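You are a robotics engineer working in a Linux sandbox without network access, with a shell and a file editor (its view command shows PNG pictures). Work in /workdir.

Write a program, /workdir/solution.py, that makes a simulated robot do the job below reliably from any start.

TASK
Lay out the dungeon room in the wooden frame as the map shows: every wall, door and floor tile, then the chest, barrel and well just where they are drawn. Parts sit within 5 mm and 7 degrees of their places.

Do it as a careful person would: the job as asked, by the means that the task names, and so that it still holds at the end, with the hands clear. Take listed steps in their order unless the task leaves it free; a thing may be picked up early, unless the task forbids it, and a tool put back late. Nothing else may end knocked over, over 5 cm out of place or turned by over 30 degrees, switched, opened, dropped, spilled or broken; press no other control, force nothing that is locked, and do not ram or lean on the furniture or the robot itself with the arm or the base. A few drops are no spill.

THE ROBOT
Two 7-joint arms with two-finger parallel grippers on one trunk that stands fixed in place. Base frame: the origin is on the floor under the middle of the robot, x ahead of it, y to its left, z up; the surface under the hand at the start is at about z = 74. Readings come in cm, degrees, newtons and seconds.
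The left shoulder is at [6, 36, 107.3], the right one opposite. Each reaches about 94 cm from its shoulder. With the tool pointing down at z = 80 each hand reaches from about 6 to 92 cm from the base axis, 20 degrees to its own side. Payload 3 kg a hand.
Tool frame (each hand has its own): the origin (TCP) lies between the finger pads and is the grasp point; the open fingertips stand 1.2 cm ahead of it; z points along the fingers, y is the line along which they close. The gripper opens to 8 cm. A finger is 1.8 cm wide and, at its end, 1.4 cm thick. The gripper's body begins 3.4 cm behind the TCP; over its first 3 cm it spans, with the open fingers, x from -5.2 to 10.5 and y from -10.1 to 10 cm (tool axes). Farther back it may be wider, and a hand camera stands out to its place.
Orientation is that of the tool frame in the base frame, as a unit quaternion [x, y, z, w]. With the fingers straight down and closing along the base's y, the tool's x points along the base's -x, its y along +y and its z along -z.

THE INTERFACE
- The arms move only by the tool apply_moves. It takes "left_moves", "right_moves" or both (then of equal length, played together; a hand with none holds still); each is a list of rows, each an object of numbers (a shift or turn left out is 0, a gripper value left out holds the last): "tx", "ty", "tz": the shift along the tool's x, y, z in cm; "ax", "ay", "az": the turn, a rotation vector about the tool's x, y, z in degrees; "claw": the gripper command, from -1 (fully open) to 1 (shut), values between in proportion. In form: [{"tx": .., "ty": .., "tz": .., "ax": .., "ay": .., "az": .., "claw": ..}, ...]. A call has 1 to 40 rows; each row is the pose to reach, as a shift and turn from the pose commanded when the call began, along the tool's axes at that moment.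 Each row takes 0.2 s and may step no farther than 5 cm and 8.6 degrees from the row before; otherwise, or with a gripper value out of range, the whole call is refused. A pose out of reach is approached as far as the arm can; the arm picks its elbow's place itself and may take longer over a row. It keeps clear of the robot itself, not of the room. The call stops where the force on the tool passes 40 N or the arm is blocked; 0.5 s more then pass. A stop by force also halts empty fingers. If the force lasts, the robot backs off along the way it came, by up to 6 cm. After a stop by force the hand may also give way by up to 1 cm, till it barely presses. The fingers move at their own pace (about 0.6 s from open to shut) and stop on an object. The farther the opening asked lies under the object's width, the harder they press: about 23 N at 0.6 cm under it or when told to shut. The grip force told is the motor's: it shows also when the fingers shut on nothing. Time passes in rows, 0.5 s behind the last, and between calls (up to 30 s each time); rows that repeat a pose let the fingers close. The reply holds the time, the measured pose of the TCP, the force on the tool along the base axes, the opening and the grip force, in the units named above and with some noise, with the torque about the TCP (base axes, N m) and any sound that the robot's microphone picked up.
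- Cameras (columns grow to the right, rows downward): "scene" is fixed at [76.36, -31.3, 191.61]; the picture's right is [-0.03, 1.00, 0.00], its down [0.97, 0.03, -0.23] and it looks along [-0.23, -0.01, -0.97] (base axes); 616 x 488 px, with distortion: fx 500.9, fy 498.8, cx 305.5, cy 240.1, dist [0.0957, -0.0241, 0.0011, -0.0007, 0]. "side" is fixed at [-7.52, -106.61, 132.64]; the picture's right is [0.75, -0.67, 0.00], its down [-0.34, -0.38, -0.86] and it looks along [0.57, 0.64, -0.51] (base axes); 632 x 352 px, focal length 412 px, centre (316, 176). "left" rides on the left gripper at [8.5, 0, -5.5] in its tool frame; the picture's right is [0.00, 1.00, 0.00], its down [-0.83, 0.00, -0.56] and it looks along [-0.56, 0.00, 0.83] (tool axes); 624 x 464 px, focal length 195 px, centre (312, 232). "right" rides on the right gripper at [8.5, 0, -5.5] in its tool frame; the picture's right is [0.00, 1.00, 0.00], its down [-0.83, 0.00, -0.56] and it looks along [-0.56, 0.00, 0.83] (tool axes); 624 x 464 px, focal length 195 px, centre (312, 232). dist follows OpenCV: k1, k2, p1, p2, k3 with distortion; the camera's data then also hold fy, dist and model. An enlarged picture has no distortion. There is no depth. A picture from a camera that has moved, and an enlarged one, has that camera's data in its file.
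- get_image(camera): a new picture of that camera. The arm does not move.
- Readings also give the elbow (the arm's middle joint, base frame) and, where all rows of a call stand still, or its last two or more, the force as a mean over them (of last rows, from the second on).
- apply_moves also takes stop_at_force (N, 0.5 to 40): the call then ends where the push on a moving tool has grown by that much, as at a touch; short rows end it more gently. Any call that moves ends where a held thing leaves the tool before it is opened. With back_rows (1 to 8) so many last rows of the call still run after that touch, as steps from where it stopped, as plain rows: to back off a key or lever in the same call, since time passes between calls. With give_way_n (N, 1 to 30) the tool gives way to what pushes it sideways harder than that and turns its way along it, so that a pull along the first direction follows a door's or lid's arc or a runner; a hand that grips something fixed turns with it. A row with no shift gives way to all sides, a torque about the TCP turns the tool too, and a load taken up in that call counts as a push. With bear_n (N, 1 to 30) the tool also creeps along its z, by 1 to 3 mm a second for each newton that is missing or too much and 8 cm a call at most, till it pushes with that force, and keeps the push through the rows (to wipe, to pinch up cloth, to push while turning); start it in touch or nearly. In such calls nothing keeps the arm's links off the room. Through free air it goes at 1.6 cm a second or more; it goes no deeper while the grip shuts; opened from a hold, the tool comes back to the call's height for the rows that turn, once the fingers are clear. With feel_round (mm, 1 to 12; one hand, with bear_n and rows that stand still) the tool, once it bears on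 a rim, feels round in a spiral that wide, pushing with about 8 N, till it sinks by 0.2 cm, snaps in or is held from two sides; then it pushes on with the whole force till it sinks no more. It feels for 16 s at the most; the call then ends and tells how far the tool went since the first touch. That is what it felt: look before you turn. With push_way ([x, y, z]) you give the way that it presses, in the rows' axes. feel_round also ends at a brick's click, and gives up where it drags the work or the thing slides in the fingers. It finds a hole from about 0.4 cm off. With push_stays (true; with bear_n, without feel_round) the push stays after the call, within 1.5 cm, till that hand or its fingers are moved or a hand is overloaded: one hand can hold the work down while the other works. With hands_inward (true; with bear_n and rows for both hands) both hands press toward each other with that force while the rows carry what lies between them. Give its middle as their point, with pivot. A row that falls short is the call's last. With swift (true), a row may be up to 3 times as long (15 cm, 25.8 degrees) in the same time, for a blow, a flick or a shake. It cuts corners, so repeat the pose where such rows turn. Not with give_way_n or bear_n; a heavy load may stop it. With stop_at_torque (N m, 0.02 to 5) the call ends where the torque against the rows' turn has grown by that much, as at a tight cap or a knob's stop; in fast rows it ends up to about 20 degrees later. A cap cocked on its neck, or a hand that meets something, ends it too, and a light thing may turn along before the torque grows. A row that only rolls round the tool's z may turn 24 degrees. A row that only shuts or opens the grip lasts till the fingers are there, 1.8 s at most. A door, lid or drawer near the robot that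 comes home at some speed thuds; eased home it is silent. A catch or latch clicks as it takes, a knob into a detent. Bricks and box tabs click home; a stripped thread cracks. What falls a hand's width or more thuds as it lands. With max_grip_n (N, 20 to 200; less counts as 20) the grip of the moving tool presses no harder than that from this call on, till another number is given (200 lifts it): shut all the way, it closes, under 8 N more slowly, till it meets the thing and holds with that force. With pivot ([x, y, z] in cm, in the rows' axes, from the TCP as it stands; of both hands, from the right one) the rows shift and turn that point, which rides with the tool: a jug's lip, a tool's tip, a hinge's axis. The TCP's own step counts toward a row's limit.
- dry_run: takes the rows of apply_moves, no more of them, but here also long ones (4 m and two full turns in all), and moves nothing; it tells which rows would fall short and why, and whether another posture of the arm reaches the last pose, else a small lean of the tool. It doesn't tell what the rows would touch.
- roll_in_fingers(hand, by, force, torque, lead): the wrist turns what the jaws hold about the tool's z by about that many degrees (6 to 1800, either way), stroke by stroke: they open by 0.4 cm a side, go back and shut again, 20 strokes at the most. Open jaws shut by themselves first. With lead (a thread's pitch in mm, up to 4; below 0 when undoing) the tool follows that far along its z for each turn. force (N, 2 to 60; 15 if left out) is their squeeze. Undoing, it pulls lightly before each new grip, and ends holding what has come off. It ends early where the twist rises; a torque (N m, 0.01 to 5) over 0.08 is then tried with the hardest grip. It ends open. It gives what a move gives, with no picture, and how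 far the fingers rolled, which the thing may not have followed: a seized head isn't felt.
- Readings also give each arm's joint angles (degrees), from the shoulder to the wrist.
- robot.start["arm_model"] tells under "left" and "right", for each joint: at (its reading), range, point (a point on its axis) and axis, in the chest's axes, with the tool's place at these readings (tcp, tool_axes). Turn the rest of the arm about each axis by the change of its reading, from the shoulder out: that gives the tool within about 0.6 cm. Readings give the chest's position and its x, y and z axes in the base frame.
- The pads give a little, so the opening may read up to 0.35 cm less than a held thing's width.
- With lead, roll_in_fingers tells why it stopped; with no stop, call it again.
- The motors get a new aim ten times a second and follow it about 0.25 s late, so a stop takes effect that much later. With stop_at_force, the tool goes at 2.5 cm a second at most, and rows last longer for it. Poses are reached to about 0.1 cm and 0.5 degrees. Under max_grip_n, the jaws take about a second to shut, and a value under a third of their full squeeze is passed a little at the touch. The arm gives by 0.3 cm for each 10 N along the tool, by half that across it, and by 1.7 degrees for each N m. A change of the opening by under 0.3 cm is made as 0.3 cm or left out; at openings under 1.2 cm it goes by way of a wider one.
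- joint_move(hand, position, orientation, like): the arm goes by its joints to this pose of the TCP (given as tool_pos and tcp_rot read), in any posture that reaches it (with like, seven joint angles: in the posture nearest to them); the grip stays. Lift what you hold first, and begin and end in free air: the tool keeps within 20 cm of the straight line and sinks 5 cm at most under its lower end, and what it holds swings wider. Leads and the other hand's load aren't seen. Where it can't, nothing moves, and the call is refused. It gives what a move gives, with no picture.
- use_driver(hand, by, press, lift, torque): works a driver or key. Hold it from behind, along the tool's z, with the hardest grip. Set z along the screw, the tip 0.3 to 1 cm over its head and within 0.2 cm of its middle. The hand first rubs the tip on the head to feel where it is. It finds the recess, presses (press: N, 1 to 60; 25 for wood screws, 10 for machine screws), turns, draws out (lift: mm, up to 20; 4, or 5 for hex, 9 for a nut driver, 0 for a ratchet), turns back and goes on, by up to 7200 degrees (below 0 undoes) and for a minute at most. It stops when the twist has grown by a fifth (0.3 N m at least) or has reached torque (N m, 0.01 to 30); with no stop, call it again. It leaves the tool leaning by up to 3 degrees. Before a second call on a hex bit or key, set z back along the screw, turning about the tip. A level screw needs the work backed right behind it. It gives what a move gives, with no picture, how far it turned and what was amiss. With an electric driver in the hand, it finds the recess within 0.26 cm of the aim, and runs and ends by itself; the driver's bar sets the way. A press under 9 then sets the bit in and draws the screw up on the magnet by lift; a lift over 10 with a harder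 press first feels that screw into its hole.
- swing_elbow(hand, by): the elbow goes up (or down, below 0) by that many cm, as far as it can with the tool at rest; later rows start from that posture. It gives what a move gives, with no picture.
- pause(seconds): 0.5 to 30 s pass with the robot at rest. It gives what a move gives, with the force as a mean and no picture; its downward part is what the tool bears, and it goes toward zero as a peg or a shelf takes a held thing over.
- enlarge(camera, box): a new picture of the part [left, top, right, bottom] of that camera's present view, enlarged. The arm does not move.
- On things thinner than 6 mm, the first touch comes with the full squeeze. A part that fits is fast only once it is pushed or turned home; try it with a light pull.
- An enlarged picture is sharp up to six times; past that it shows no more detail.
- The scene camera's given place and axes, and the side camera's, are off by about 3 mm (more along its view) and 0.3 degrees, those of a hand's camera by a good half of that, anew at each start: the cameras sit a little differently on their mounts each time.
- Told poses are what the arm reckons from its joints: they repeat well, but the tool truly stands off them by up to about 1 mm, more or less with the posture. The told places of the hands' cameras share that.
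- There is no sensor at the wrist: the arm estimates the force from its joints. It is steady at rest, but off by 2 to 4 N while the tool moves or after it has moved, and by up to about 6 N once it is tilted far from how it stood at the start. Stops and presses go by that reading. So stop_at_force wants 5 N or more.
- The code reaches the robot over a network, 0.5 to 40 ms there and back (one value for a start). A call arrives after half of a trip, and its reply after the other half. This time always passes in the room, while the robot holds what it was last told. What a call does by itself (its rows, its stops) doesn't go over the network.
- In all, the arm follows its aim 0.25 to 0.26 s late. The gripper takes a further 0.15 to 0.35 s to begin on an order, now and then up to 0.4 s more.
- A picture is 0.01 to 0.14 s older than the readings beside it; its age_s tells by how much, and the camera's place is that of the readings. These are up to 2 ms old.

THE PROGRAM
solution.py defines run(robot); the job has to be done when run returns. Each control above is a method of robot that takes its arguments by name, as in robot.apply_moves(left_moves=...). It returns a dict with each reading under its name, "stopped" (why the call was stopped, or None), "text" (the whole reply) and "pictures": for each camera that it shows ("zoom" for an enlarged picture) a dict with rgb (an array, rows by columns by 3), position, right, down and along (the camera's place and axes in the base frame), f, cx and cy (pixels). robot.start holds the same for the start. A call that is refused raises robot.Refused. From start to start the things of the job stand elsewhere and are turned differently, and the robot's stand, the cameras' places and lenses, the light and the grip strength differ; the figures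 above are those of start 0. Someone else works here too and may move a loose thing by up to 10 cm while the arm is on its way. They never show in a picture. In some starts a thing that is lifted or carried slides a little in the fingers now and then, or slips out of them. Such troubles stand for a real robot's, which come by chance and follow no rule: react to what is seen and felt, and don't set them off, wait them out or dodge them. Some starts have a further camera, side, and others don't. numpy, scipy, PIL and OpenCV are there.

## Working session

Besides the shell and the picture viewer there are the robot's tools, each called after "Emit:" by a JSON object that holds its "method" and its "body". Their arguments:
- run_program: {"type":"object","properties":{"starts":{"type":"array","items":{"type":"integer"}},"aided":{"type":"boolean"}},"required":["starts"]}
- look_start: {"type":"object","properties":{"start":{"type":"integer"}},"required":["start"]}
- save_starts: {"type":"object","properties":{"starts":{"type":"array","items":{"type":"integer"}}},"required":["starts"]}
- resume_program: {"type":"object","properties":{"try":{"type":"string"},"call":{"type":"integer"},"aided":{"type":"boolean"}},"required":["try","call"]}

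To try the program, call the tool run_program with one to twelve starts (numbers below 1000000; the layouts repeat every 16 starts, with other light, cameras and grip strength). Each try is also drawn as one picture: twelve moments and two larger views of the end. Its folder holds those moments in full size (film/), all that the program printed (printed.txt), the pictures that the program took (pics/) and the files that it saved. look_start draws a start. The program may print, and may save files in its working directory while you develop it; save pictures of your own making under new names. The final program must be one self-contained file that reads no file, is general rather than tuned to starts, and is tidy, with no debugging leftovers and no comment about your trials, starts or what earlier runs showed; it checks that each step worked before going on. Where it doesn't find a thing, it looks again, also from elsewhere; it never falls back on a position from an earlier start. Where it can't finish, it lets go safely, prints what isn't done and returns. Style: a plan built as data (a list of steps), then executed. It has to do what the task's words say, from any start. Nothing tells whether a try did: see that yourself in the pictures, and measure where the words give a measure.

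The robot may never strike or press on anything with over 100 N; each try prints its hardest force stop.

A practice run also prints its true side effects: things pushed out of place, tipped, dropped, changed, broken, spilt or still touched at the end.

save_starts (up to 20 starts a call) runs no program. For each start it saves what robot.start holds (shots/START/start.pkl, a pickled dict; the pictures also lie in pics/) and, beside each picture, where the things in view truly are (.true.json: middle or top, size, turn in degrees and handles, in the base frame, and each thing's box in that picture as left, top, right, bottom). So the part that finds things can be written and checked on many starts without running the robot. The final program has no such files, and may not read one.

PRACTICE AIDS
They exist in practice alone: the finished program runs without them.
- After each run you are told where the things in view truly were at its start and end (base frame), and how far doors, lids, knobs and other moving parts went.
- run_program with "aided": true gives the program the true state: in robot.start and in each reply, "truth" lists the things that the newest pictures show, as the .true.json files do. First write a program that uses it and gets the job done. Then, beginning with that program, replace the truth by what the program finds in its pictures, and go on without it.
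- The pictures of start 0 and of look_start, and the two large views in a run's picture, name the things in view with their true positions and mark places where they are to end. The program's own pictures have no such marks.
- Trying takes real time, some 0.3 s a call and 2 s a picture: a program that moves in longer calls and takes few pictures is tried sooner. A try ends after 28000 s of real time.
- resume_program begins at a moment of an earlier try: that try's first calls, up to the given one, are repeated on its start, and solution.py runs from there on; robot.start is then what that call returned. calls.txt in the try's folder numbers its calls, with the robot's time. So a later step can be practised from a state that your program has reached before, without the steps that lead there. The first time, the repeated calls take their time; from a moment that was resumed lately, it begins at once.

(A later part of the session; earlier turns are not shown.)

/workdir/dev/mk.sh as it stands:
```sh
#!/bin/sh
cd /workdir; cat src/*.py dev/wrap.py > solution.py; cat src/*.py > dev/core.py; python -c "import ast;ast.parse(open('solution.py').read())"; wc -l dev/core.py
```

Emit:
{"method": "resume_program", "body": {"try": "026_start70", "call": 108}}

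```text
start 70: the program ran to its end; ended at 405 s after 126 calls; force stops 0; side effects: none; picture: runs/027_start70/film.png
truly, at the start (base frame, cm): flagstone tile middle [40.0, -21.1, 74.4], turned -1.0 degrees; iron grate tile middle [39.7, -65.0, 74.4], turned 92.0 degrees; flagstone tile middle [72.0, -15.3, 74.4], turned -105.0 degrees; flagstone tile middle [49.2, -62.2, 74.4], turned -52.0 degrees; straight wall tile middle [39.3, -33.3, 76.9], turned 145.0 degrees; double door corner tile middle [66.5, -71.8, 76.9], turned 18.0 degrees; blind corner tile middle [62.1, -15.7, 76.9], turned -48.0 degrees; straight wall tile middle [62.5, -60.2, 76.9], turned 92.0 degrees; straight wall tile middle [90.4, -6.3, 76.9], turned 122.0 degrees; door wall tile middle [29.3, -58.2, 76.9], turned -49.0 degrees; straight wall tile middle [60.4, -5.1, 76.9], turned -84.0 degrees; straight wall tile middle [71.7, -57.6, 76.9], turned -139.0 degrees; straight wall tile middle [51.8, -10.3, 76.9], turned -57.0 degrees; blind corner tile middle [83.7, -74.1, 76.9], turned 112.0 degrees; door wall tile middle [70.1, -1.9, 76.9], turned -15.0 degrees; blind corner tile middle [50.3, -82.1, 76.9], turned 63.0 degrees
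truly, at the end (base frame, cm): flagstone tile middle [63.7, -34.4, 75.3], turned 0.0 degrees; iron grate tile middle [63.8, -39.5, 75.3], turned 90.0 degrees; flagstone tile middle [58.6, -39.7, 75.3], turned 180.0 degrees; flagstone tile middle [58.6, -34.5, 75.3], turned -90.0 degrees; straight wall tile middle [39.3, -33.3, 76.9], turned 145.0 degrees; double door corner tile middle [66.5, -71.8, 76.9], turned 18.0 degrees; blind corner tile middle [62.1, -15.7, 76.9], turned -48.0 degrees; straight wall tile middle [62.5, -60.2, 76.9], turned 92.0 degrees; straight wall tile middle [90.4, -6.3, 76.9], turned 122.0 degrees; door wall tile middle [29.3, -58.2, 76.9], turned -49.0 degrees; straight wall tile middle [60.4, -5.1, 76.9], turned -84.0 degrees; straight wall tile middle [71.7, -57.6, 76.9], turned -139.0 degrees; straight wall tile middle [51.8, -10.3, 76.9], turned -57.0 degrees; blind corner tile middle [83.7, -74.1, 76.9], turned 112.0 degrees; door wall tile middle [70.1, -1.9, 76.9], turned -15.0 degrees; blind corner tile middle [50.3, -82.1, 76.9], turned 63.0 degrees
the grate at (2.5, -2.5): the grate slipped out of the fingers
done
```

```bash
cd /workdir && cut -c1-220 runs/027_start70/log.txt | head -60; cat src/i_moves.py
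```

```text
[191 p-1] STEP #0 pushing the flagstone at (2.5, 2.5) home j [ 25.  20. -21.] off [0. 0. 0.]
[202 p1]   skin 0.95 in hand axes [-0.02 -0.06  0.    0.    0.   -1.24] at [  2.55   3.76   0.    -0.01   0.   -88.76]
[202 p1] STEP #1 pushing the flagstone at (2.5, 2.5) home j [ 7. 27. -4.] off [ 0.  0. -0.]
[212 p3]   skin 0.93 in hand axes [ 0.11 -0.03 -0.   -0.   -0.   -1.31] at [  2.61   2.64   0.    -0.01  -0.01 -88.69]
[212 p3] STEP #2 the grate at (2.5, -2.5) j [ 25.  33. -19.] off [ 0.03 -0.08  0.01]
[212 p3]  MOVE grate (39.7,-65.1,74.1 y2 t0) hand [ -0.  -0. -88.] -> (63.7,-39.6,75.0 y-0 t0) [ -0.   0. -90.] w5.08 c0.0 s0,0 way0.6 
[217 p4]   fit 0.99 moved [ 0.03  0.03 -0.17]
[223 p4]   grip 0 -> 5.0 29.5 [0.1, -0.4, 0.4]
[223 p5]   fit 1.00 moved [-0.02 -0.07  0.19]
[226 p5]   STOP stopped in row 16 (right hand): the held thing left the tool; the commanded pose is now the measured one [ 58.94 -46.12  78.29] [-1.8, -0.9, -0.6] 4.0
[226 p5] TROUBLE the grate slipped out of the fingers [ 58.81 -46.21  77.17]
[226 p5] STEP #3 recovering j [ 14.  31. -22.] off [-0.01 -0.07  0.02]
[255 p17]   through []
[255 p17]  REVISE 3s at [ 58.8 -46.2  77.2] [6, 10, 14] ['grate(58.9,-46.2,76.9 y0 t1)->(56.5,-48.1,75.6 y2 t2)'] lost []
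[255 p17] STEP #4 picking up what fell j [-6. 15. -7.] off [-0.12 -0.01  0.01]
[255 p17]  MOVE grate (56.5,-48.1,75.6 y2 t2) hand [-2.  0. 92.] -> (37.0,-47.3,74.1 y0 t0) [ 0. -0. 90.] w5.08 c0.0 s0,0 way0.0 ASIDE
[269 p17]   grip 0 -> 5.02 30.5 [1.1, -0.4, 0.6]
[276 p17]   STOP stopped in row 10 (right hand): the force on the tool changed by as much as was asked; the commanded pose now  [ 36.98 -47.26  75.47] [-0.7, 1.0, 1.6] 5.02
[277 p17]   grip 5.88 -> 5.92 0.0 [-0.5, 0.1, 0.1]
[278 p18]   fit 1.00 moved [ 0.02 -0.26 -1.35]
[278 p18] STEP #5 the grate at (2.5, -2.5) j [ -6.  -1. -14.] off [-0.08  0.    0.  ]
[278 p18]  MOVE grate (37.0,-47.5,74.1 y-1 t0) hand [ -0.   0. -91.] -> (63.7,-39.6,75.0 y-0 t0) [ -0.   0. -90.] w5.08 c0.0 s0,0 way0.6 
[285 p19]   fit 0.98 moved [ 0.04  0.02 -0.14]
[291 p19]   grip 0 -> 5.0 30.1 [0.8, 0.2, 0.7]
[291 p20]   fit 1.00 moved [-0.05 -0.02 -0.02]
[296 p21]   skin 0.93 in hand axes [-0.    0.   -0.   -0.   -0.18  0.  ] at [ 3.02 -3.16  2.14 -0.14 -0.24 -0.02]
[301 p22]   skin 0.85 in hand axes [-0.    0.    0.    0.    0.04  0.  ] at [ 2.58 -2.5   0.01 -0.13 -0.14 -0.04]
[301 p22]   seat True [ 0.05  0.03  0.01 -0.13 -0.14 -0.04] [-0.1, -0.2, 2.8]
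[304 p22]   grip 5.88 -> 5.9 0.1 [-0.6, 0.0, 0.2]
[306 p23]   skin 0.79 in hand axes [-0.05  0.04 -0.    0.    0.   -0.01] at [ 2.62 -2.55  0.   -0.   -0.   -0.03]
[306 p23] STEP #6 the flagstone at (-2.5, 2.5) j [ 4. 27. -7.] off [ 0.02 -0.07  0.01]
[306 p23]  MOVE flagstone (49.2,-62.3,74.1 y38 t0) hand [ 0. -0. 38.] -> (58.6,-34.6,75.0 y-0 t0) [-0. -0. -0.] w5.08 c0.0 s0,0 way0.6 
[312 p24]   fit 0.99 moved [-0.01  0.06  0.22]
[318 p24]   grip 0 -> 5.0 29.4 [0.9, -1.0, 1.3]
[318 p25]   fit 0.93 moved [ 0.03 -0.05 -0.28]
[323 p26]   skin 0.84 in hand axes [-0.    0.    0.01 -0.    0.42  0.  ] at [-2.98  2.97  2.15  0.33  0.08  0.38]
[328 p27]   skin 0.90 in hand axes [-0.   0.  -0.  -0.  -0.2 -0. ] at [-2.57  2.55 -0.   -0.06 -0.22 -0.09]
[328 p27]   seat True [-0.04  0.02 -0.   -0.06 -0.22 -0.09] [-1.0, 0.4, 3.0]
[331 p27]   grip 5.88 -> 5.9 0.1 [-0.4, 0.2, 1.2]
[333 p28]   skin 0.78 in hand axes [-0.06 -0.02  0.   -0.   -0.    0.01] at [-2.51  2.53  0.    0.   -0.   -0.11]
[333 p28] STEP #7 the flagstone at (-2.5, -2.5) j [-3. 21.  5.] off [ 0.01 -0.03  0.  ]
[333 p28]  MOVE flagstone (71.9,-15.4,74.1 y75 t0) hand [ -0.  -0. -15.] -> (58.6,-41.8,75.0 y-0 t0) [ -0.   0. -90.] w5.08 c1.9 s0,0 way0.6 
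[339 p29]   fit 0.99 moved [ 0.04 -0.    0.32]
[345 p29]   grip 0 -> 5.0 29.7 [0.4, -0.5, 0.8]
[345 p30]   fit 0.91 moved [ 0.01 -0.   -0.22]
[349 p31]   skin 0.81 in hand axes [ 0.   -0.    0.12 -0.   -0.69 -0.  ] at [-2.9  -5.33  1.72 -0.41 -0.13  0.36]
[355 p32]   skin 0.84 in hand axes [ 0.   -0.   -0.04 -0.   -1.18  0.  ] at [-2.55 -4.79  0.04 -1.03 -0.1  -0.15]
[355 p32]   seat True [-0.02 -0.06  0.04 -1.03 -0.1  -0.15] [-1.1, -1.1, 1.7]
[358 p32]   grip 5.88 -> 5.9 0.0 [-0.7, -0.6, 0.7]
[360 p33]   skin 0.80 in hand axes [-0.03 -0.   -0.01  0.   -0.    0.31] at [-2.54 -4.82  0.01 -0.    0.   -0.46]
[360 p33] STEP #8 pushing the flagstone at (-2.5, -2.5) home j [  8.  22. -16.] off [-0.02 -0.1  -0.01]
[374 p35]   skin 0.92 in hand axes [ 0.12 -0.02  0.   -0.   -0.    0.27] at [-2.5  -2.65 -0.    0.    0.   -0.27]
[374 p35] STEP #9 checking the floor j [-25.  27.  15.] off [-0.07  0.04 -0.04]
[400 p47]   through []
[400 p47]  REVISE 0s at [ 61.2 -37.1  75. ] [36, 40, 44] [] lost []
[405 p47] real time 288 peak MB 328


# ---------------------------------------------------------------------------- choosing moves

HEADROOM = 1.3              # between what travels and what it passes
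DRAG = 8.0                  # how far a finger draws a piece that cannot be taken
BLOCKER_COST = 6.0          # of setting a piece aside, against the costs of grasps and ways


@dataclass
class Way:
    """The poses through which a piece is brought down; it is let go at the last."""
    poses: list
    cost: float = 0.0
    outward: np.ndarray = None  # for a way into the frame: away from the tiles that it meets,
    level: float = None         # and the height at which the piece comes to rest

    @property
    def precise(self):
        """Whether it needs a hand that points down and holds the piece squarely."""
        return self.outward is not None

    def hands(self, grasp_pose):
        return [pose @ grasp_pose for pose in self.poses]


@dataclass
class Move:
    piece: Body
    grasp: Grasp
    way: Way
    blockers: list


@dataclass
class Drag:
    """The shut fingers press on a piece in this pose, and draw it by this shift."""
    piece: Body
    hand: np.ndarray
    shift: np.ndarray
    blockers: list


def hand_tilt(pose):
    return 180 - tilt_of(pose)


def hands(poses, opening):
    return [Body(hand_form(round(opening, 1)), pose) for pose in poses]


class Planner:
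    """Finds grasps and routes that are in reach and touch nothing."""

    def __init__(self, scene, arm):
        self.scene, self.arm = scene, arm
        self.setbacks = Counter()       # how often an approach to a piece has led to trouble

    def backed_off(self, hand):
        """The pose from which the hand looks at a piece before it comes straight in."""
        rise = max(self.scene.table + WALL_TOP + HEADROOM + 1.8 - hand[2, 3], 3.0)
        return hand @ shifted(z=-min(rise / -hand[2, 2], 10.0))

    def blockers_of_taking(self, piece, grasp, in_sight):
        hand = piece.pose @ grasp.before
        if hands([hand], grasp.opening)[0].touches(piece, 0.15):
            return None
        poses = self.arm.path(hand, [self.backed_off(hand)], 3.0) + [hand, raised(hand, 2.5)]
        return self.scene.blockers(hands(poses, grasp.opening) + [Body(SIGHT, hand)] * in_sight, ignore=piece)

    def blockers_of_putting(self, piece, grasp_pose, width, way, margin=0.0):
        poses = way.hands(grasp_pose)
        if min(map(self.arm.leeway, poses)) < 5 * margin:
            return None
        poses.append(raised(poses[-1], 2.0))
        return self.scene.blockers(hands(poses, width + 2 * PLAY), margin, piece)

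    def allows(self, hold, way):
        """Whether the hand, as it really holds the piece, can go down the way."""
        return self.blockers_of_putting(hold.piece, hold.hand, hold.grasp.width, way, -0.25) == []

    def strain(self, hand, most_tilt):
        """How awkward a pose is for the arm; infinite if it will not do."""
        if hand_tilt(hand) > most_tilt or (leeway := self.arm.leeway(hand)) < 0:
            return np.inf
        return hand_tilt(hand) / 10 + max(1 - leeway / 5, 0)

    def best_move(self, pieces, ways, grasps=None):
        """The easiest way to bring one of the pieces down one of the ways, or None."""
        if not ways:
            return None
        most_tilt = 24 if ways[0].precise else 62
        takings = [(length(piece.place - ways[0].poses[-1][:3, 3]) / 25 + grasp.cost
                    + self.strain(piece.pose @ grasp.before, most_tilt)
                    + 2 * max(self.setbacks[piece, grasp.approach] - 1, 0), piece, grasp)
                   for piece in pieces for grasp in (piece.form.grasps if grasps is None else grasps)
                   if grasp.square or not ways[0].precise]
        best, least = None, np.inf
        for cost, piece, grasp in sorted(takings, key=first_item):
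            if cost >= least:
                break
            hand = piece.pose @ grasp.before
            before = self.blockers_of_taking(piece, grasp, ways[0].precise)
            if before is None:
                continue
            puttings = [(cost + way.cost + self.strain(end, most_tilt)
                         + abs(self.arm.yaw(end) - self.arm.yaw(hand)) / 400, way)
                        for way in ways for end in way.hands(grasp.pose)[-1:]]
            for total, way in sorted(puttings, key=first_item):
                if total + BLOCKER_COST * len(before) >= least:
                    break
                after = self.blockers_of_putting(piece, grasp.pose, grasp.width, way)
                blockers = list(dict.fromkeys(before + (after or [])))
                total += BLOCKER_COST * len(blockers)
                if after is not None and total < least:
                    if not self.arm.reaches(self.backed_off(hand), hand):
                        break
                    best, least = Move(piece, grasp, way, blockers), total
        return best

    def ways_aside(self, piece, landing=np.eye(4)):
        """Ways to put the piece on a free spot of the mat, upright or as the landing has it."""
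        period = piece.form.period or 60 if tilt_of(landing) < 1 else 360
        return [Way([upright(*spot + rise * UP, yaw) @ landing for rise in (HEADROOM + 0.5, 0.0)],
                    rank / 2)
                for rank, spot in enumerate(self.scene.free_spots(piece, self.arm))
                for yaw in range(0, period, 30)]

    def grasps_between(self, form, poses):
        """Grasps that suit a piece in each of these poses, whichever way up it is in them."""
        grasps = []
        for (axis, zone), side, angle in itertools.product(form.zones, (-1, 1), np.arange(0, 360, 7.5)):
            closing, across = side * np.eye(3)[axis], np.eye(3)[axis - 1]
            turn = shifted(turn=angle * closing)
            turn[:3, :3] = turn[:3, :3] @ np.column_stack([across, closing, np.cross(across, closing)])
            if max(hand_tilt(pose @ turn) for pose in poses) > 60:
                continue
            width = np.ptp(zone[:, axis])
            tips = lattice(*([span.mean()] if index == axis else spaced(span[0] - 1.2, span[1] + 1.2, 0.2)
                             for index, span in enumerate(zone.T)))
            hand = carried(turn @ shifted(z=-TIP), hand_form(round(width + 2 * PLAY, 1)).edges)
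            for pose in poses:
                tips = tips[carried(pose, tips)[:, 2] + (hand @ pose[2, :3]).min() > self.scene.table + 0.17]
            pads = tips[:, None] + carried(turn, PAD)
            area = ((pads > zone[0]) & (pads < zone[1])).all(-1).sum(1) * PAD_STEP ** 2
            cost = 3 * np.maximum(1.6 - area, 0) + 0.3 * length(tips - 1.5 * turn[:3, 2] - form.middle)
            cost[area < (0.3 if form.period else 0.7)] = np.inf     # a round thing is squeezed out
            grasps += [Grasp(shifted(*tips[index]) @ turn @ shifted(z=-TIP), width, cost[index])
                       for index in spread_out(tips, -cost, 0.9, 8)]
        return grasps

    def move_aside(self, piece):
        """The easiest move of the piece to a free spot, as near to upright as can be; or None."""
        if tilt_of(piece.pose) < 5 and (move := self.best_move([piece], self.ways_aside(piece))):
            return move
        for landing in landings(piece):
            grasps = self.grasps_between(piece.form, [piece.pose, raised(landing, self.scene.table)])
            if not piece.form.period:       # the shutting fingers turn a round thing into line
                grasps = [Grasp(about(piece.form.middle, shifted(turn=twist * piece.pose[2, :3])) @ grasp.pose,
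                                grasp.width, grasp.cost + abs(twist) / 3)
                          for grasp in grasps for twist in (0, -6, 6, -12, 12, -18, 18)]
            if grasps and (move := self.best_move([piece], self.ways_aside(piece, landing), grasps)):
                return move
        return None

    def drag(self, piece):
        """The easiest way to draw a piece that cannot be taken into the open, or None."""
        def gain(shift):
            room = min(body.gap_to((top + shift)[None]) for body in (scene.frame, scene.board))
            return min(room, 12) + min(arm.leeway(hand_pose(top + shift)), 5)

        def touching(yaw, lean, skew):
            hand = hand_pose((0, 0, 0), yaw, lean) @ shifted(turn=(skew, 0, 0))
            tips = carried(hand, np.vstack([corners(pad) for pad in finger_boxes(0)[:2]]))
            return shifted(*top - tips[tips[:, 2] < tips[:, 2].min() + 0.2].mean(0)) @ hand

        scene, arm = self.scene, self.arm
        points = carried(piece.pose, piece.form.faces[0])
        over = points[length((points - piece.bounds.mean(0))[:, :2]) < 0.7]
        top = np.r_[piece.bounds.mean(0)[:2], over[:, 2].max(initial=piece.middle[2])]
        shifts = sorted((DRAG * upright(yaw=yaw)[:3, 0] for yaw in range(0, 360, 30)), key=gain)[:-4:-1]
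        poses = itertools.starmap(touching, lattice(spaced(0, 355, 5), spaced(-60, 60, 7.5), spaced(-24, 24, 8)))
        best, least = None, np.inf
        for cost, hand in sorted(((self.strain(hand, 65), hand) for hand in poses), key=first_item):
            if cost >= least:
                break
            way_in = hands([raised(hand, 0.3)] + arm.path(hand, [self.backed_off(hand)], 2.0), 0)
            before = scene.blockers(way_in, ignore=piece)
            if before is None or min(body.gap_to(points) for body in way_in) < 0.1:
                continue
            for rank, shift in enumerate(shifts):
                after = scene.blockers([Body(body.form, shifted(*shift * part + 0.2 * UP) @ body.pose)
                                        for body in (piece, way_in[0]) for part in (0.25, 0.5, 0.75, 1.0)],
                                       ignore=piece)
                blockers = list(dict.fromkeys(before + (after or [])))
                total = cost + rank + BLOCKER_COST * len(blockers)
                if after is not None and total < least and arm.reaches(self.backed_off(hand), hand):
                    best, least = Drag(piece, hand, shift, blockers), total
        return best

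    def is_free(self, pose, margin):
        return self.arm.leeway(pose) > 0 and self.scene.blockers(hands([pose], WIDE_OPEN), margin) == []

    def route(self, goal, opening, load=None):
        """The poses that lead to the goal, or None. A load goes low, and around tall things."""
        arm, scene, start = self.arm, self.scene, self.arm.pose
        terrain = Terrain(scene.bodies, scene.table + (0.0 if load else WALL_TOP))
        points, middle = hand_form(round(opening, 1)).shell, np.zeros(3)
        if load:
            held = inverse(start) @ load.pose
            points = np.vstack([points, carried(held, load.form.shell)])
            middle = carried(held, load.form.bounds.mean(0))
        bottom, end = min(((carried(pose, points)[:, 2].min(), pose) for pose in (start, goal)),
                          key=first_item)
        line = terrain.track([carried(start, middle), carried(goal, middle)], bottom - HEADROOM,
                             end[2, 3] + 3.4 - bottom, arm)
        along = np.r_[0, np.cumsum(length(np.diff(line, axis=0)) + 1e-6)]
        steps = max(along[-1] / (2.2 if load else 4.0), length(arm.angles(goal) - arm.angles(start)) / 7.5)
        parts = spaced(0, 1, 1 / max(steps, 1))
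        places = np.column_stack([np.interp(parts * along[-1], along, axis) for axis in line.T])
        poses = [shifted(*place - carried(pose, middle)[:2]) @ pose
                 for place, pose in zip(places, arm.between(start, goal, parts))]
        heights = np.array([pose[2, 3] for pose in poses])
        needed = heights + [HEADROOM - terrain.room_under(carried(pose, points)) for pose in poses]
        heights = np.maximum(heights, grey_closing(maximum_filter1d(needed, 3), 4, mode="nearest"))
        poses = [at_height(pose, z) for pose, z in zip(poses, heights)]
        if min(map(arm.leeway, poses)) < min(arm.leeway(start), arm.leeway(goal), 0) - 1.0:
            return None
        return [poses[0], *poses, poses[-1], goal]


def landings(piece):
    """How a piece may be put on the mat, the best first: upright, tipped so that it falls upright,
    on its side if it is upside down, or as it lies now."""
    form, turns = piece.form, [np.eye(4)]
    for angle, (x, y) in itertools.product((15, 30, 45), ((1, 0), (-1, 0), (0, 1), (0, -1))):
        to_edge = ((form.bounds - form.middle) @ (x, y, 0)).max()
        if angle < np.degrees(np.arctan2(to_edge, form.middle[2])) - 13:
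            turns.append(shifted(turn=(-angle * y, angle * x, 0)))
    if tilt_of(piece.pose) > 110:
        turns += [rest for rest in form.rests if abs(tilt_of(rest) - 90) < 1]
    if tilt_of(piece.pose) > 45:
        turns.append(max(form.rests, key=lambda rest: rest[2, :3] @ piece.pose[2, :3]))
    bodies = [Body(form, turn) for turn in turns]
    return [shifted(*-body.middle[:2], -body.bottom) @ body.pose for body in bodies]
```

```bash
cd /workdir && cat src/d_view.py src/e_frame.py
```

```text
# ---------------------------------------------------------------------------- pictures

def sample(layer, pixels, outside=0.0):
    """The layer's values at pixel positions of any shape."""
    flat = np.asarray(pixels, np.float32).reshape(-1, 2)
    padded = np.zeros((-(-max(len(flat), 1) // 1024) * 1024, 2), np.float32)
    padded[:len(flat)] = np.clip(flat, -1e4, 1e4)
    values = cv2.remap(layer, padded.reshape(-1, 1024, 2), None, cv2.INTER_LINEAR,
                       borderValue=(outside,) * 3)
    values = values.reshape(-1, *layer.shape[2:])[:len(flat)]
    return values.reshape(np.shape(pixels)[:-1] + layer.shape[2:])


def blurred(layer, sigma):
    return cv2.GaussianBlur(layer, (0, 0), sigma)


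def disc(radius):
    return cv2.getStructuringElement(cv2.MORPH_ELLIPSE, (2 * int(radius) + 1,) * 2)


def blobs(mask, least_area):
    """The connected parts of a mask, largest first."""
    count, labels, stats, _ = cv2.connectedComponentsWithStats(mask.astype(np.uint8))
    order = sorted(range(1, count), key=lambda label: -stats[label, 4])
    return [labels == label for label in order if stats[label, 4] >= least_area]


def camera_pose(picture):
    pose = np.eye(4)
    pose[:3] = np.column_stack([picture[key] for key in ("right", "down", "along", "position")])
    return pose


class View:
    """A picture of the hand camera, with the geometry to measure in it."""

    def __init__(self, picture, eye, opening):
        self.rgb = np.asarray(picture["rgb"], np.float32)
        self.size = np.array(self.rgb.shape[1::-1])
        self.focal = picture["f"]
        self.centre = np.array([picture["cx"], picture["cy"]]) - 0.5
        self.told = camera_pose(picture)
        self.hand = self.told @ inverse(eye.mount)
        self.pose = self.told @ eye.correction
        self.opening = opening

    @property
    def place(self):
        return self.pose[:3, 3]

    def depth(self, points):
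        return (points - self.place) @ self.pose[:3, 2]

    def project(self, points):
        local = (points - self.place) @ self.pose[:3, :3]
        return self.focal * local[..., :2] / np.maximum(local[..., 2:], 0.2) + self.centre

    def rays(self, pixels):
        return np.insert((pixels - self.centre) / self.focal, 2, 1.0, axis=-1) @ self.pose[:3, :3].T

    def on_level(self, pixels, z):
        rays = self.rays(pixels)
        return self.place + rays * ((z - self.place[2]) / np.minimum(rays[..., 2:], -0.02))

    def scale(self, point):
        """Pixels per cm at this point."""
        return self.focal / max(self.depth(point), 1.0)

    def shows(self, point):
        return self.depth(point) > 3 and (np.abs(self.project(point) / self.size - 0.5) < 0.52).all()

    def cover(self, solids):
        """The mask of the pixels on which these convex bodies lie."""
        mask = np.zeros(self.rgb.shape[:2], np.uint8)
        for solid in solids:
            if (self.depth(solid) > 0.2).any():
                hull = cv2.convexHull(self.project(solid).astype(np.float32))
                cv2.fillConvexPoly(mask, np.round(hull * 16).astype(np.int32), 1, shift=4)
        return mask

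    @cached_property
    def clear(self):
        """1 where the hand does not hide the scene."""
        parts = finger_boxes(self.opening) + [box((-2.1, 2.1), (-10.2, 10.2), (-7.0, -3.4))]
        hidden = self.cover([carried(self.hand, corners(grown(part, 0.15))) for part in parts])
        return 1 - hidden.astype(np.float32)

    @cached_property
    def logs(self):
        return np.log(blurred(self.rgb, 0.8) + 6).transpose(2, 0, 1).copy()

    @cached_property
    def solid(self):
        """0 on the green mat and 1 on anything else, with soft edges."""
        red, green, blue = self.logs
        greenness = green - (red + blue) / 2
        likely = (greenness > 0.15) & (green - red > 0.22)
        level = np.median(greenness[likely]) if likely.mean() > 0.05 else 0.29
        margin = np.minimum.reduce([greenness - level + 0.14, 0.7 * (green - red - 0.14),
                                    green - blue + 0.02])
        solid = np.clip(0.5 - margin / 0.2, 0, 1).astype(np.float32)
        count, labels, stats, _ = cv2.connectedComponentsWithStats((solid < 0.5).astype(np.uint8),
                                                                   connectivity=4)
        # Doors are dark green, so dark green islands count as solid.
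        shade = np.bincount(labels.ravel(), green.ravel(), count) / np.maximum(stats[:, 4], 1)
        small = stats[:, 4] < 0.06 * solid.size
        islands = (small & (shade < np.log(50))) | (stats[:, 4] < 25)
        islands[0] = False
        solid[cv2.dilate(islands[labels].astype(np.uint8), disc(1)) > 0] = 1
        return solid

    @cached_property
    def evidence(self):
        """1 well inside a thing, -3 well out on the mat and 0 along the edges between."""
        solid = np.uint8(self.solid > 0.5)
        return cv2.erode(solid, disc(1)) - 3.0 * cv2.erode(1 - solid, disc(2)).astype(np.float32)

    @cached_property
    def over_mat(self):
        """1 within the outline of the mat."""
        mask = np.zeros(self.solid.shape, np.uint8)
        mat = cv2.morphologyEx((self.solid < 0.2).astype(np.uint8), cv2.MORPH_OPEN, disc(4))
        parts = blobs(mat, 0.01 * mat.size)
        if parts:
            cv2.fillConvexPoly(mask, cv2.convexHull(cv2.findNonZero(np.uint8(sum(parts)))), 1)
        return cv2.erode(mask, disc(2))

    def across(self, layer, pixels, normals, reach):
        """Profiles of a layer through the pixels, along their normals, in half pixels."""
        steps = np.arange(-np.ceil(reach), np.ceil(reach) + 0.1, 0.5)
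        return steps, sample(layer, pixels[:, None] + steps[:, None] * normals[:, None], np.nan)


class Eye:
    """The camera on a hand. Its told pose is a little off; correction makes up for that."""

    def __init__(self, robot, arm):
        self.robot, self.arm = robot, arm
        self.whole = robot.start["pictures"][arm.hand]
        self.mount = inverse(arm.pose) @ camera_pose(self.whole)
        self.correction = np.eye(4)

    def look(self, points=None):
        """A picture, enlarged to the given points or to all that lies beyond the fingers."""
        size = np.array(self.whole["rgb"].shape[1::-1])
        if points is None:
            low, high = size * (0.165, 0.0), size * (0.835, 0.67)
        else:
            local = carried(inverse(self.arm.pose @ self.mount), points)
            pixels = self.whole["f"] * local[:, :2] / np.maximum(local[:, 2:], 0.2)
            pixels += self.whole["cx"], self.whole["cy"]
            half = size / 2 * np.clip((np.ptp(pixels, axis=0) / size).max(), 1 / 6, 1)
            middle = np.clip((pixels.min(0) + pixels.max(0)) / 2, half, size - half)
            low, high = middle - half, middle + half
        bounds = np.round(np.r_[low, high]).astype(int).tolist()
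        reply = self.robot.enlarge(camera=self.arm.hand, box=bounds)
        view = View(reply["pictures"]["zoom"], self, self.arm.opening)
        self.arm.agree_with(view.hand)
        return view


# ---------------------------------------------------------------------------- frame and map

def find_frame(view):
    """The frame's rough pose from its ring of pale wood, or None."""
    red, green, blue = view.logs
    wood = (red - blue > 0.35) & (red - green > 0.03) & (red > np.log(45)) & (view.clear > 0)
    top = TABLE_ABOUT + FRAME_FLOOR + RIM
    for blob in blobs(cv2.morphologyEx(wood.astype(np.uint8), cv2.MORPH_OPEN, disc(1)), 300)[:6]:
        points = view.on_level(np.argwhere(blob)[:, ::-1].astype(float), top)
        middle, sides, yaw = cv2.minAreaRect(points[:, :2].astype(np.float32))
        if np.abs(np.subtract(sides, 2 * FRAME_OUTER)).max() < 1.8:
            return upright(*middle, top - RIM, wrapped(yaw, 90))
    return None


def frame_lines():
    """The frame's edges and grid lines as (points, direction across, slope of the brightness)."""
    along = np.linspace(-1, 1, 40)
    lines = []
    for side in range(4):
        turn = upright(yaw=90 * side)
        marks = [(FRAME_OUTER, 11.0, RIM, -1), (FRAME_INNER, 9.8, RIM, 1)]
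        marks += [(index * CELL, 9.3, 0.0, 0) for index in (-1, 0, 1) if side < 2]
        for offset, half, z, slope in marks:
            lines.append((carried(turn, lattice([offset], along * half, [z])), turn[:3, 0], slope))
    return lines


def match_line(view, points, direction, slope, reach):
    """Where an edge (slope +1, -1) or a bright line (slope 0) lies, near the points."""
    pixels = view.project(points)
    normal = unit((pixels[-1] - pixels[0])[::-1] * (-1, 1))
    span = (view.project(points + reach * direction) - pixels) @ normal
    normals = np.tile(normal * np.sign(np.median(span)), (len(points), 1))
    steps, values = view.across(view.rgb[..., 0].copy(), pixels, normals, np.abs(span).max() + 5)
    seen = np.isfinite(values).all(1) & (sample(view.clear, pixels) > 0.99)
    seen &= view.depth(points) > 5
    values = np.nan_to_num(values)
    strength = (gaussian_filter1d(values, 2.0, axis=1, order=1) * slope if slope
                else -gaussian_filter1d(values, 2.5, axis=1, order=2) * 3)
    near = np.abs(steps) <= np.maximum(np.abs(span), 2)[:, None]
    best = np.where(near, strength, -np.inf).argmax(1)
    before, peak, after = (strength[np.arange(len(best)), best + k] for k in (-1, 0, 1))
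    offset = steps[best] + np.clip((before - after) / (before - 2 * peak + after - 1e-6), -2, 2) / 4
    seen &= peak > 1.0
    return seen, pixels + offset[:, None] * normals, normals


def calibrate(views, frame):
    """Fit the frame's pose and the camera's correction to the views. Also gives the misfit."""
    def unpack(values):
        correction = shifted(*values[4:7], values[7:])
        for view in views:
            view.pose = view.told @ correction
        return frame @ upright(*values[:4]), correction

    def misfit(values):
        pose, _ = unpack(values)
        offsets = [((view.project(carried(pose, points)) - pixels) * normals).sum(1)
                   for view, points, pixels, normals in matches]
        return np.concatenate(offsets + [values[4:7] / 0.2, values[7:] / 0.2])

    values = np.zeros(10)
    for reach in (0.8, 0.4, 0.2, 0.12):
        pose, _ = unpack(values)
        matches = []
        for view, (points, direction, slope) in itertools.product(views, frame_lines()):
            seen, pixels, normals = match_line(view, carried(pose, points),
                                               pose[:3, :3] @ direction, slope, reach)
            matches.append((view, points[seen], pixels[seen], normals[seen]))
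        values = least_squares(misfit, values, loss="cauchy", f_scale=0.4 + 2 * reach).x
    return *unpack(values), np.median(np.abs(misfit(values)))


PLAN_CORNERS = np.array([(-1, 1, 0), (1, 1, 0), (1, -1, 0), (-1, -1, 0)]) * PLAN_SIDE / 2


def find_board(view):
    """The map's pose from the dark outline of its plan, or None. Its x is right and its y up."""
    red, _, blue = view.logs
    paper = cv2.dilate(blue, disc(view.focal / 30))
    ink = (blue < paper - 0.6) & (paper > np.log(80)) & (view.solid > 0.5) & (view.clear > 0)
    for blob in blobs(ink, 400)[:8]:
        hull = cv2.convexHull(np.argwhere(blob)[:, ::-1].astype(np.float32))
        quad = cv2.approxPolyDP(hull, 0.02 * cv2.arcLength(hull, True), True)[:, 0]
        if len(quad) != 4 or not 0.1 < blob.sum() / cv2.contourArea(hull) < 0.4:
            continue
        quad = sharpened_quad(quad, blob)
        quad = np.roll(quad, -np.argmax([view.rays(quad[k] / 2 + quad[(k + 1) % 4] / 2)[2]
                                         for k in range(4)]), axis=0)
        _, turn, shift = cv2.solvePnP(PLAN_CORNERS, (quad - view.centre) / view.focal, np.eye(3),
                                      None, flags=cv2.SOLVEPNP_IPPE_SQUARE)
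        board = view.pose @ shifted(*shift.ravel(), np.degrees(turn.ravel()))
        foot = carried(board, (0.0, MAP_FOOT, 0.0))
        error = length(view.project(carried(board, PLAN_CORNERS)) - quad).max()
        if error < 3 and abs(foot[2] - TABLE_ABOUT) < 3 and 30 < tilt_of(board) < 95:
            return board
    return None


def sharpened_quad(quad, blob):
    """The corners of a blob, clockwise in the picture, from lines fitted to its four sides."""
    outline = max(cv2.findContours(blob.astype(np.uint8), cv2.RETR_EXTERNAL,
                                   cv2.CHAIN_APPROX_NONE)[0], key=len)[:, 0].astype(np.float32)
    quad = quad[np.argsort(np.arctan2(*(quad - quad.mean(0)).T[::-1]))]
    lines = []
    for start, end in zip(quad, np.roll(quad, -1, axis=0)):
        normal = unit((end - start)[::-1] * (1, -1))
        near = outline[np.abs((outline - start) @ normal) < 5]
        dx, dy, x, y = cv2.fitLine(near, cv2.DIST_L1, 0, 0.01, 0.01).ravel()
        lines.append((dy, -dx, dx * y - dy * x))
    meets = np.cross(np.roll(lines, 1, axis=0), lines).astype(float)
    return meets[:, :2] / meets[:, 2:]


@dataclass
class Drawing:
    """What the map shows, in the frame's axes: x away from the robot and y to its left."""
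    doors: set = field(default_factory=set)     # (row, column) of the cells with a door
    grates: set = field(default_factory=set)
    props: dict = field(default_factory=dict)   # kind: (x, y, yaw)


def read_map(view, board):
    """The Drawing on the map, or None if part of it is hidden or makes no sense."""
    side = 60 * CELLS
    steps = ((np.arange(side) + 0.5) / side - 0.5) * PLAN_SIDE
    rows, columns = np.meshgrid(steps, steps, indexing="ij")
    pixels = view.project(carried(board, np.stack([-columns, rows, 0 * rows], -1)))
    if sample(view.clear, pixels).mean() < 0.995:
        return None
    rgb = sample(view.rgb, pixels) + 6
    rgb /= np.median(rgb, axis=(0, 1))
    red, green, blue = np.log(rgb).transpose(2, 0, 1)
    inner = np.maximum(abs(rows), abs(columns)) < 0.44 * PLAN_SIDE
    warm = red - blue > 0.4
    marks = {"chest": inner & warm & (red - green > 0.85),
             "barrel": inner & warm & (red - green < 0.7),
             "well": inner & (blue - red > 0.55)}
    dark = inner & (rgb.max(2) < 0.5) & ~warm

    def opened(mask):
        return cv2.morphologyEx(mask.astype(np.uint8), cv2.MORPH_OPEN, disc(3))

    def cell(blob):
        return tuple((np.argwhere(blob).mean(0) * CELLS // side).astype(int).tolist())

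    drawing = Drawing()
    drawing.doors = {cell(blob) for blob in blobs(opened(warm & ~inner), 120)}
    drawing.grates = {cell(blob) for blob in blobs(dark, 600)}
    for kind, mask in marks.items():
        found = blobs(opened(mask), 150)
        if len(found) != 1:
            return None
        points = (np.argwhere(found[0]) + 0.5 - side / 2) / side * CELLS * CELL
        _, (along, across), yaw = cv2.minAreaRect(np.float32(points))
        drawing.props[kind] = (*points.mean(0), yaw + 90 * (along < across) if FORMS[kind].period else 0.0)
    return drawing
```

```bash
cd /workdir && cat src/f_sight.py src/g_paint.py
```

```text
# ---------------------------------------------------------------------------- finding pieces

def outline(view, piece):
    """Points of the piece, in its own axes, on the outline of its picture, with outward normals."""
    points, normals = [], []
    for solid in piece.form.solids:
        pixels = view.project(carried(piece.pose, solid))
        ring = cv2.convexHull(pixels.astype(np.float32), returnPoints=False).ravel()
        start, end = solid[ring], solid[np.roll(ring, -1)]
        run = pixels[np.roll(ring, -1)] - pixels[ring]
        counts = np.ceil(length(end - start) / 0.25).astype(int)
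        edge = np.repeat(np.arange(len(ring)), counts)
        part = (np.arange(len(edge)) - (np.cumsum(counts) - counts)[edge] + 0.5) / counts[edge]
        points.append(start[edge] + part[:, None] * (end - start)[edge])
        normals.append(unit(run[edge, ::-1] * (1, -1)))
    points, normals = np.vstack(points), np.vstack(normals)
    beyond = view.project(carried(piece.pose, points)) + 2.0 * normals
    free = sample(view.cover(piece.solids).astype(np.float32), beyond, 1.0) < 0.3
    return points[free], normals[free]


def match_outline(view, piece, usable, reach):
    """The piece's outline where the mat should lie behind it, and how far off the true edge is."""
    points, normals = outline(view, piece)
    pixels = view.project(carried(piece.pose, points))
    behind = (sample(usable, pixels + 3 * normals) > 0.99) & (sample(usable, pixels) > 0.99)
    points, pixels, normals = points[behind], pixels[behind], normals[behind]
    steps, values = view.across(view.solid, pixels, normals, reach * view.scale(piece.place) + 1)
    inner, outer = values[:, :-1], values[:, 1:]
    crossing = (inner >= 0.5) & (outer < 0.5)
    offsets = np.where(crossing, steps[:-1] + (inner - 0.5) / (inner - outer + 1e-6) / 2, np.inf)
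    offsets = offsets[np.arange(len(offsets)), np.abs(offsets).argmin(1)]
    return points, pixels, normals, offsets


SLIDING, ANY_WAY = np.eye(6)[[0, 1, 5]], np.eye(6)


def fit_piece(piece, views, reaches, freedom=SLIDING):
    """Move the piece till its outline fits the views, which are given as (view, usable mask).

    Returns the share of the outline that then lies on a true edge.
    """
    def moved(values):
        shift, turn = np.split(values @ freedom, 2)
        return about(middle, shifted(*shift, 10 * turn)) @ start

    def misfit(values):
        pose = moved(values)
        return np.concatenate([values / 16] + [
            ((view.project(carried(pose, points)) - pixels) * normals).sum(1) * 10 / scale
            for view, scale, points, pixels, normals in matches])

    start, middle, values = piece.pose, piece.middle, np.zeros(len(freedom))
    for reach in reaches:
        matches, total = [], 0
        for view, usable in views:
            points, pixels, normals, offsets = match_outline(view, piece, usable, reach)
            found = np.isfinite(offsets)
            total += len(found)
            edges = pixels[found] + offsets[found, None] * normals[found]
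            matches.append((view, view.scale(piece.place), points[found], edges, normals[found]))
        values = least_squares(misfit, values, loss="cauchy", f_scale=3 * reach, max_nfev=8).x
        piece.pose = moved(values)
    return (np.abs(misfit(values)[len(values):]) < 1.5).sum() / max(total, 12)


class Hull:
    """The space over the mat that no view shows to be empty, as depth below its surface."""

    STEP, LEVEL = 0.4, 0.5

    def __init__(self, views, low, high, table):
        self.low, self.table = np.array(low), table
        axes = [np.arange(start, end, self.STEP) for start, end in zip(low, high)]
        ground = lattice(*axes, [table]).reshape(len(axes[0]), len(axes[1]), 3)
        depth = np.full((*ground.shape[:2], 15), 0.25, np.float32)
        self.support = np.zeros(depth.shape, np.uint8)
        for view, known in views:
            empty = ((view.solid < 0.5) & (known > 0)).astype(np.uint8)
            empty = cv2.morphologyEx(empty, cv2.MORPH_OPEN, disc(1))
            inside = (cv2.distanceTransform(1 - empty, cv2.DIST_L2, 3)
                      - cv2.distanceTransform(empty, cv2.DIST_L2, 3))
            for z in range(depth.shape[2]):
                points = ground + z * self.LEVEL * UP
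                pixels, reach = view.project(points), np.maximum(view.depth(points), 1.0) / view.focal
                depth[..., z] = np.minimum(depth[..., z], sample(inside, pixels, 1e3) * reach)
                self.support[..., z] += sample(known, pixels) > 0.5
        self.depth = np.where(self.support >= 1, np.maximum(depth, -1), -0.15)

    def fits(self, form):
        """Poses in which the form stands within the hull."""
        inner = (self.depth[..., 1] > 0.1) & (self.support[..., 1] >= 2)
        cells = np.argwhere(cv2.dilate(inner.astype(np.uint8), disc(2)))
        period = form.period or 1
        yaws = np.arange(0, period, 7.5)
        scores = []
        for yaw in yaws:
            probes = carried(upright(yaw=yaw), form.probes) / (self.STEP, self.STEP, self.LEVEL)
            x, y, z = np.round(probes).astype(int).T
            values = self.depth[np.clip(cells[:, :1] + x, 0, len(self.depth) - 1),
                                np.clip(cells[:, 1:] + y, 0, self.depth.shape[1] - 1), z]
            scores.append((values + 2 * np.minimum(values, 0)).mean(1))
        scores = np.array(scores).reshape(len(yaws), len(cells))
        while scores.size and scores.max() > 0.0:
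            turn, cell = np.unravel_index(scores.argmax(), scores.shape)
            yield upright(*(self.low + cells[cell] * self.STEP), self.table, yaws[turn])
            alike = np.abs(wrapped(yaws - yaws[turn], period)) <= 45
            scores[np.ix_(alike, length(cells - cells[cell]) * self.STEP < 2.4)] = -1


def explained(piece, views, taken):
    """The area in the views that the piece accounts for, less what speaks against it."""
    area = 0.0
    for (view, known), mask in zip(views, taken):
        inside = (view.cover(piece.solids) > 0) & (known > 0)
        area += np.minimum(view.evidence[inside], 1 - mask[inside]).sum() / view.scale(piece.place) ** 2
    return area


def is_like(piece, other):
    turn = wrapped(yaw_of(piece.pose) - yaw_of(other.pose), piece.form.period or 1)
    return piece.form is other.form and abs(turn) < 20


def recognise(views, hull):
    """The pieces that best account for what is not mat in the views. Their kinds are left open."""
    def seen(piece):
        return [index for index, (view, _) in enumerate(views) if view.shows(piece.place)]

    def worth(piece):
        some = seen(piece)
        area = explained(piece, [views[k] for k in some], [taken[k] for k in some])
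        return area / max(len(some), 2)

    taken = [np.zeros(view.solid.shape, np.uint8) for view, _ in views]
    found = []
    for forms, least in (((FLAT, STRAIGHT, CORNER), 8.0), ((CHEST, BARREL, WELL), 1.0)):
        guesses = [Body(form, pose) for form in forms for pose in hull.fits(form)]
        guesses = [guess for guess in guesses if worth(guess) > 0]
        for guess in guesses:
            fit_piece(guess, [views[k] for k in seen(guess)], (0.5, 0.25))
        while guesses:
            worths = [worth(guess) for guess in guesses]
            best = guesses[np.argmax(worths)]
            if max(worths) < least:
                break
            found.append(best)
            apart = [best.gap_to(carried(guess.pose, guess.form.probes)) > -0.2 for guess in guesses]
            rivals = [value for guess, value, free in zip(guesses, worths, apart)
                      if not free and not is_like(guess, best)]
            lead = (max(worths) - max(rivals, default=-np.inf)) * len(seen(best))
            best.doubtful = lead < least / 2 or len(seen(best)) < 2
            for (view, _), mask in zip(views, taken):
                mask |= cv2.dilate(view.cover(best.solids), disc(1))
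            guesses = [guess for guess, value, free in zip(guesses, worths, apart)
                       if free and value >= least]
    return found


def telltales(form):
    """Faces that show a grate or a door, as (normal, points on that, points on the stones by it)."""
    if form is FLAT:
        middle, border = spaced(-1.3, 1.3, 0.2), lattice(spaced(-2, 2, 0.2), (-2.15, 2.15), [PAVING])
        return [(UP, lattice(middle, middle, [0.8]), np.vstack([border, border[:, [1, 0, 2]]]))]
    faces = []
    for turn, free_end in ((0, 1), (90, -1))[:len(form.blocks) - 1]:
        wall = upright(yaw=turn)
        for side in (-1, 1):
            jambs = [2.1 * free_end] if form is CORNER and side < 0 else [-2.05, 2.05]
            leaf = lattice(spaced(-0.6, 0.6, 0.2), [WALL_MIDDLE + 0.3 * side], spaced(2, 3.6, 0.2))
            stones = lattice(jambs, [WALL_MIDDLE + 0.54 * side], spaced(1.5, 5.5, 0.2))
            faces.append((side * wall[:3, 1], carried(wall, leaf), carried(wall, stones)))
    return faces


def kind_of(piece, views, others):
    """Which kind a piece of that form is, or None if the views do not show it."""
    plain, *marked = [kind for kind, form in FORMS.items() if form is piece.form]
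    if not marked:
        return plain
    weight = darkness = 0.0
    for view in views:
        distance = length(piece.place - view.place)
        nearer = [other for other in others if length(other.place - view.place) < distance]
        free = view.clear * (1 - view.cover(joined(other.solids for other in nearer)))
        for normal, *patches in telltales(piece.form):
            inner, outer = (carried(piece.pose, patch) for patch in patches)
            facing = unit(view.place - inner.mean(0)) @ piece.pose[:3, :3] @ normal
            if facing > 0.25 and sample(free, view.project(np.vstack([inner, outer]))).min() > 0.9:
                shades = [np.median(sample(view.logs[0], view.project(p))) for p in (inner, outer)]
                weight += facing * view.scale(piece.place)
                darkness += facing * view.scale(piece.place) * (shades[1] - shades[0])
    if weight < 4 or abs(darkness / weight - 0.47) < 0.13:
        return None
    return marked[0] if darkness / weight > 0.47 else plain


# ---------------------------------------------------------------------------- props among the stones

class Colours:
    """Views in which only a prop's colour counts as solid: its warmth, or the well's water."""

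    ALIKE = 0.7

    def __init__(self, prop, views, others, place):
        self.prop_form, self.form = prop.form, WATER if prop.form is WELL else prop.form
        self.others = others
        lookalikes = joined(body.solids for body in others if body.form is MAP)
        if self.form is not WATER:
            lookalikes += joined(body.solids for body in others if body.form in (CHEST, BARREL))
            lookalikes += [carried(body.pose, corners(grown(block, 0.15))) for body in others
                           for block in FRAME.blocks[1:] if body.form is FRAME]
        self.views = [(self.tinted(view, view.scale(place)), view.clear * (1 - view.cover(lookalikes)))
                      for view in views]

    def tinted(self, view, scale):
        red, green, blue = view.logs
        margin = (np.minimum(blue - red - 0.55, 2.5 * (blue - green - 0.14)) if self.form is WATER
                  else red - blue - 0.2)
        twin = copy(view)
        twin.solid = np.clip(0.5 + margin / 0.3, 0, 1)
        for operation, radius in ((cv2.MORPH_OPEN, 0.07), (cv2.MORPH_CLOSE, 0.16)):
            twin.solid = cv2.morphologyEx(twin.solid, operation, disc(radius * scale + 0.5))
        return twin

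    def unhidden(self, point):
        """The views, without what stands between them and this point."""
        def hiding(view):
            return [solid for body in self.others for solid in body.solids
                    if solid[:, 2].max() > point[2] and body.form is not MAP
                    and length((solid.mean(0) - view.place)[:2]) < length((point - view.place)[:2])]

        return [(view, usable * (1 - view.cover(hiding(view)))) for view, usable in self.views]

    def overlap(self, pose, views):
        """How well the prop in this pose and the colour around it cover each other, up to 1."""
        def share(areas):
            both, either = np.sum(areas, axis=0)
            return both / max(either, 1.0 + len(areas) / 2)

        body, areas = Body(self.form, pose), []
        around = carried(pose, corners(grown(self.form.bounds, 0.5)))
        for view, usable in views:
            near = (view.cover([around]) > 0) & (usable > 0)
            inside, shown = view.cover(body.solids)[near] > 0, view.solid[near] > 0.5
            areas.append(np.sum([inside & shown, inside | shown], axis=1) / view.scale(body.place) ** 2)
        glaring = self.form is WATER and len(areas) > 2     # one view of the water may show the lamp
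        return max(map(share, itertools.combinations(areas, len(areas) - glaring)))

    def fitted(self, pose, freedom=SLIDING):
        """The overlap and the pose after moving the prop onto its colour."""
        body = Body(self.form, pose)
        views = self.unhidden(body.middle)
        fit_piece(body, views, (0.8, 0.4, 0.2, 0.15), freedom)
        return self.overlap(body.pose, views), body.pose

    def spots(self, place, table):
        """The points near the place at which most views show the colour."""
        points = lattice(spaced(-20, 20, 0.5) + place[0], spaced(-20, 20, 0.5) + place[1],
                         spaced(1, 9, 0.5) + table)
        votes = sum(sample(blurred(view.solid * usable, 0.6 * view.scale(place)), view.project(points))
                    for view, usable in self.views)
        return points[spread_out(points, np.where(votes > 0.6, votes - points[:, 2] / 50, -np.inf), 2.5, 3)]

    def guesses(self, spot, level):
        """The likeliest poses in which the prop rests on the level with its colour at the spot."""
        def placed(pose):
            shift = (spot - Body(self.form, pose).middle)[:2]
            return shifted(*shift, level - Body(self.prop_form, pose).bottom) @ pose

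        poses, views = [], self.unhidden(spot)
        for rest in self.prop_form.rests:
            yaws = range(0, 180, 30) if self.prop_form.period or 1 < tilt_of(rest) < 179 else [0]
            poses += sorted((placed(upright(yaw=yaw) @ rest) for yaw in yaws),
                            key=lambda pose: self.overlap(pose, views))[-2:]
        return poses
```

```bash
cd /workdir && dev/mk.sh && ls runs/026_start71 && df -h . | tail -1 && du -sh runs
```

```text
2559 dev/core.py
calls.txt
film
film.png
log.pkl
log.txt
pics
printed.txt
solution.py
/dev/vda        252G  5.9G   76G   8% /
4.3G	runs
```

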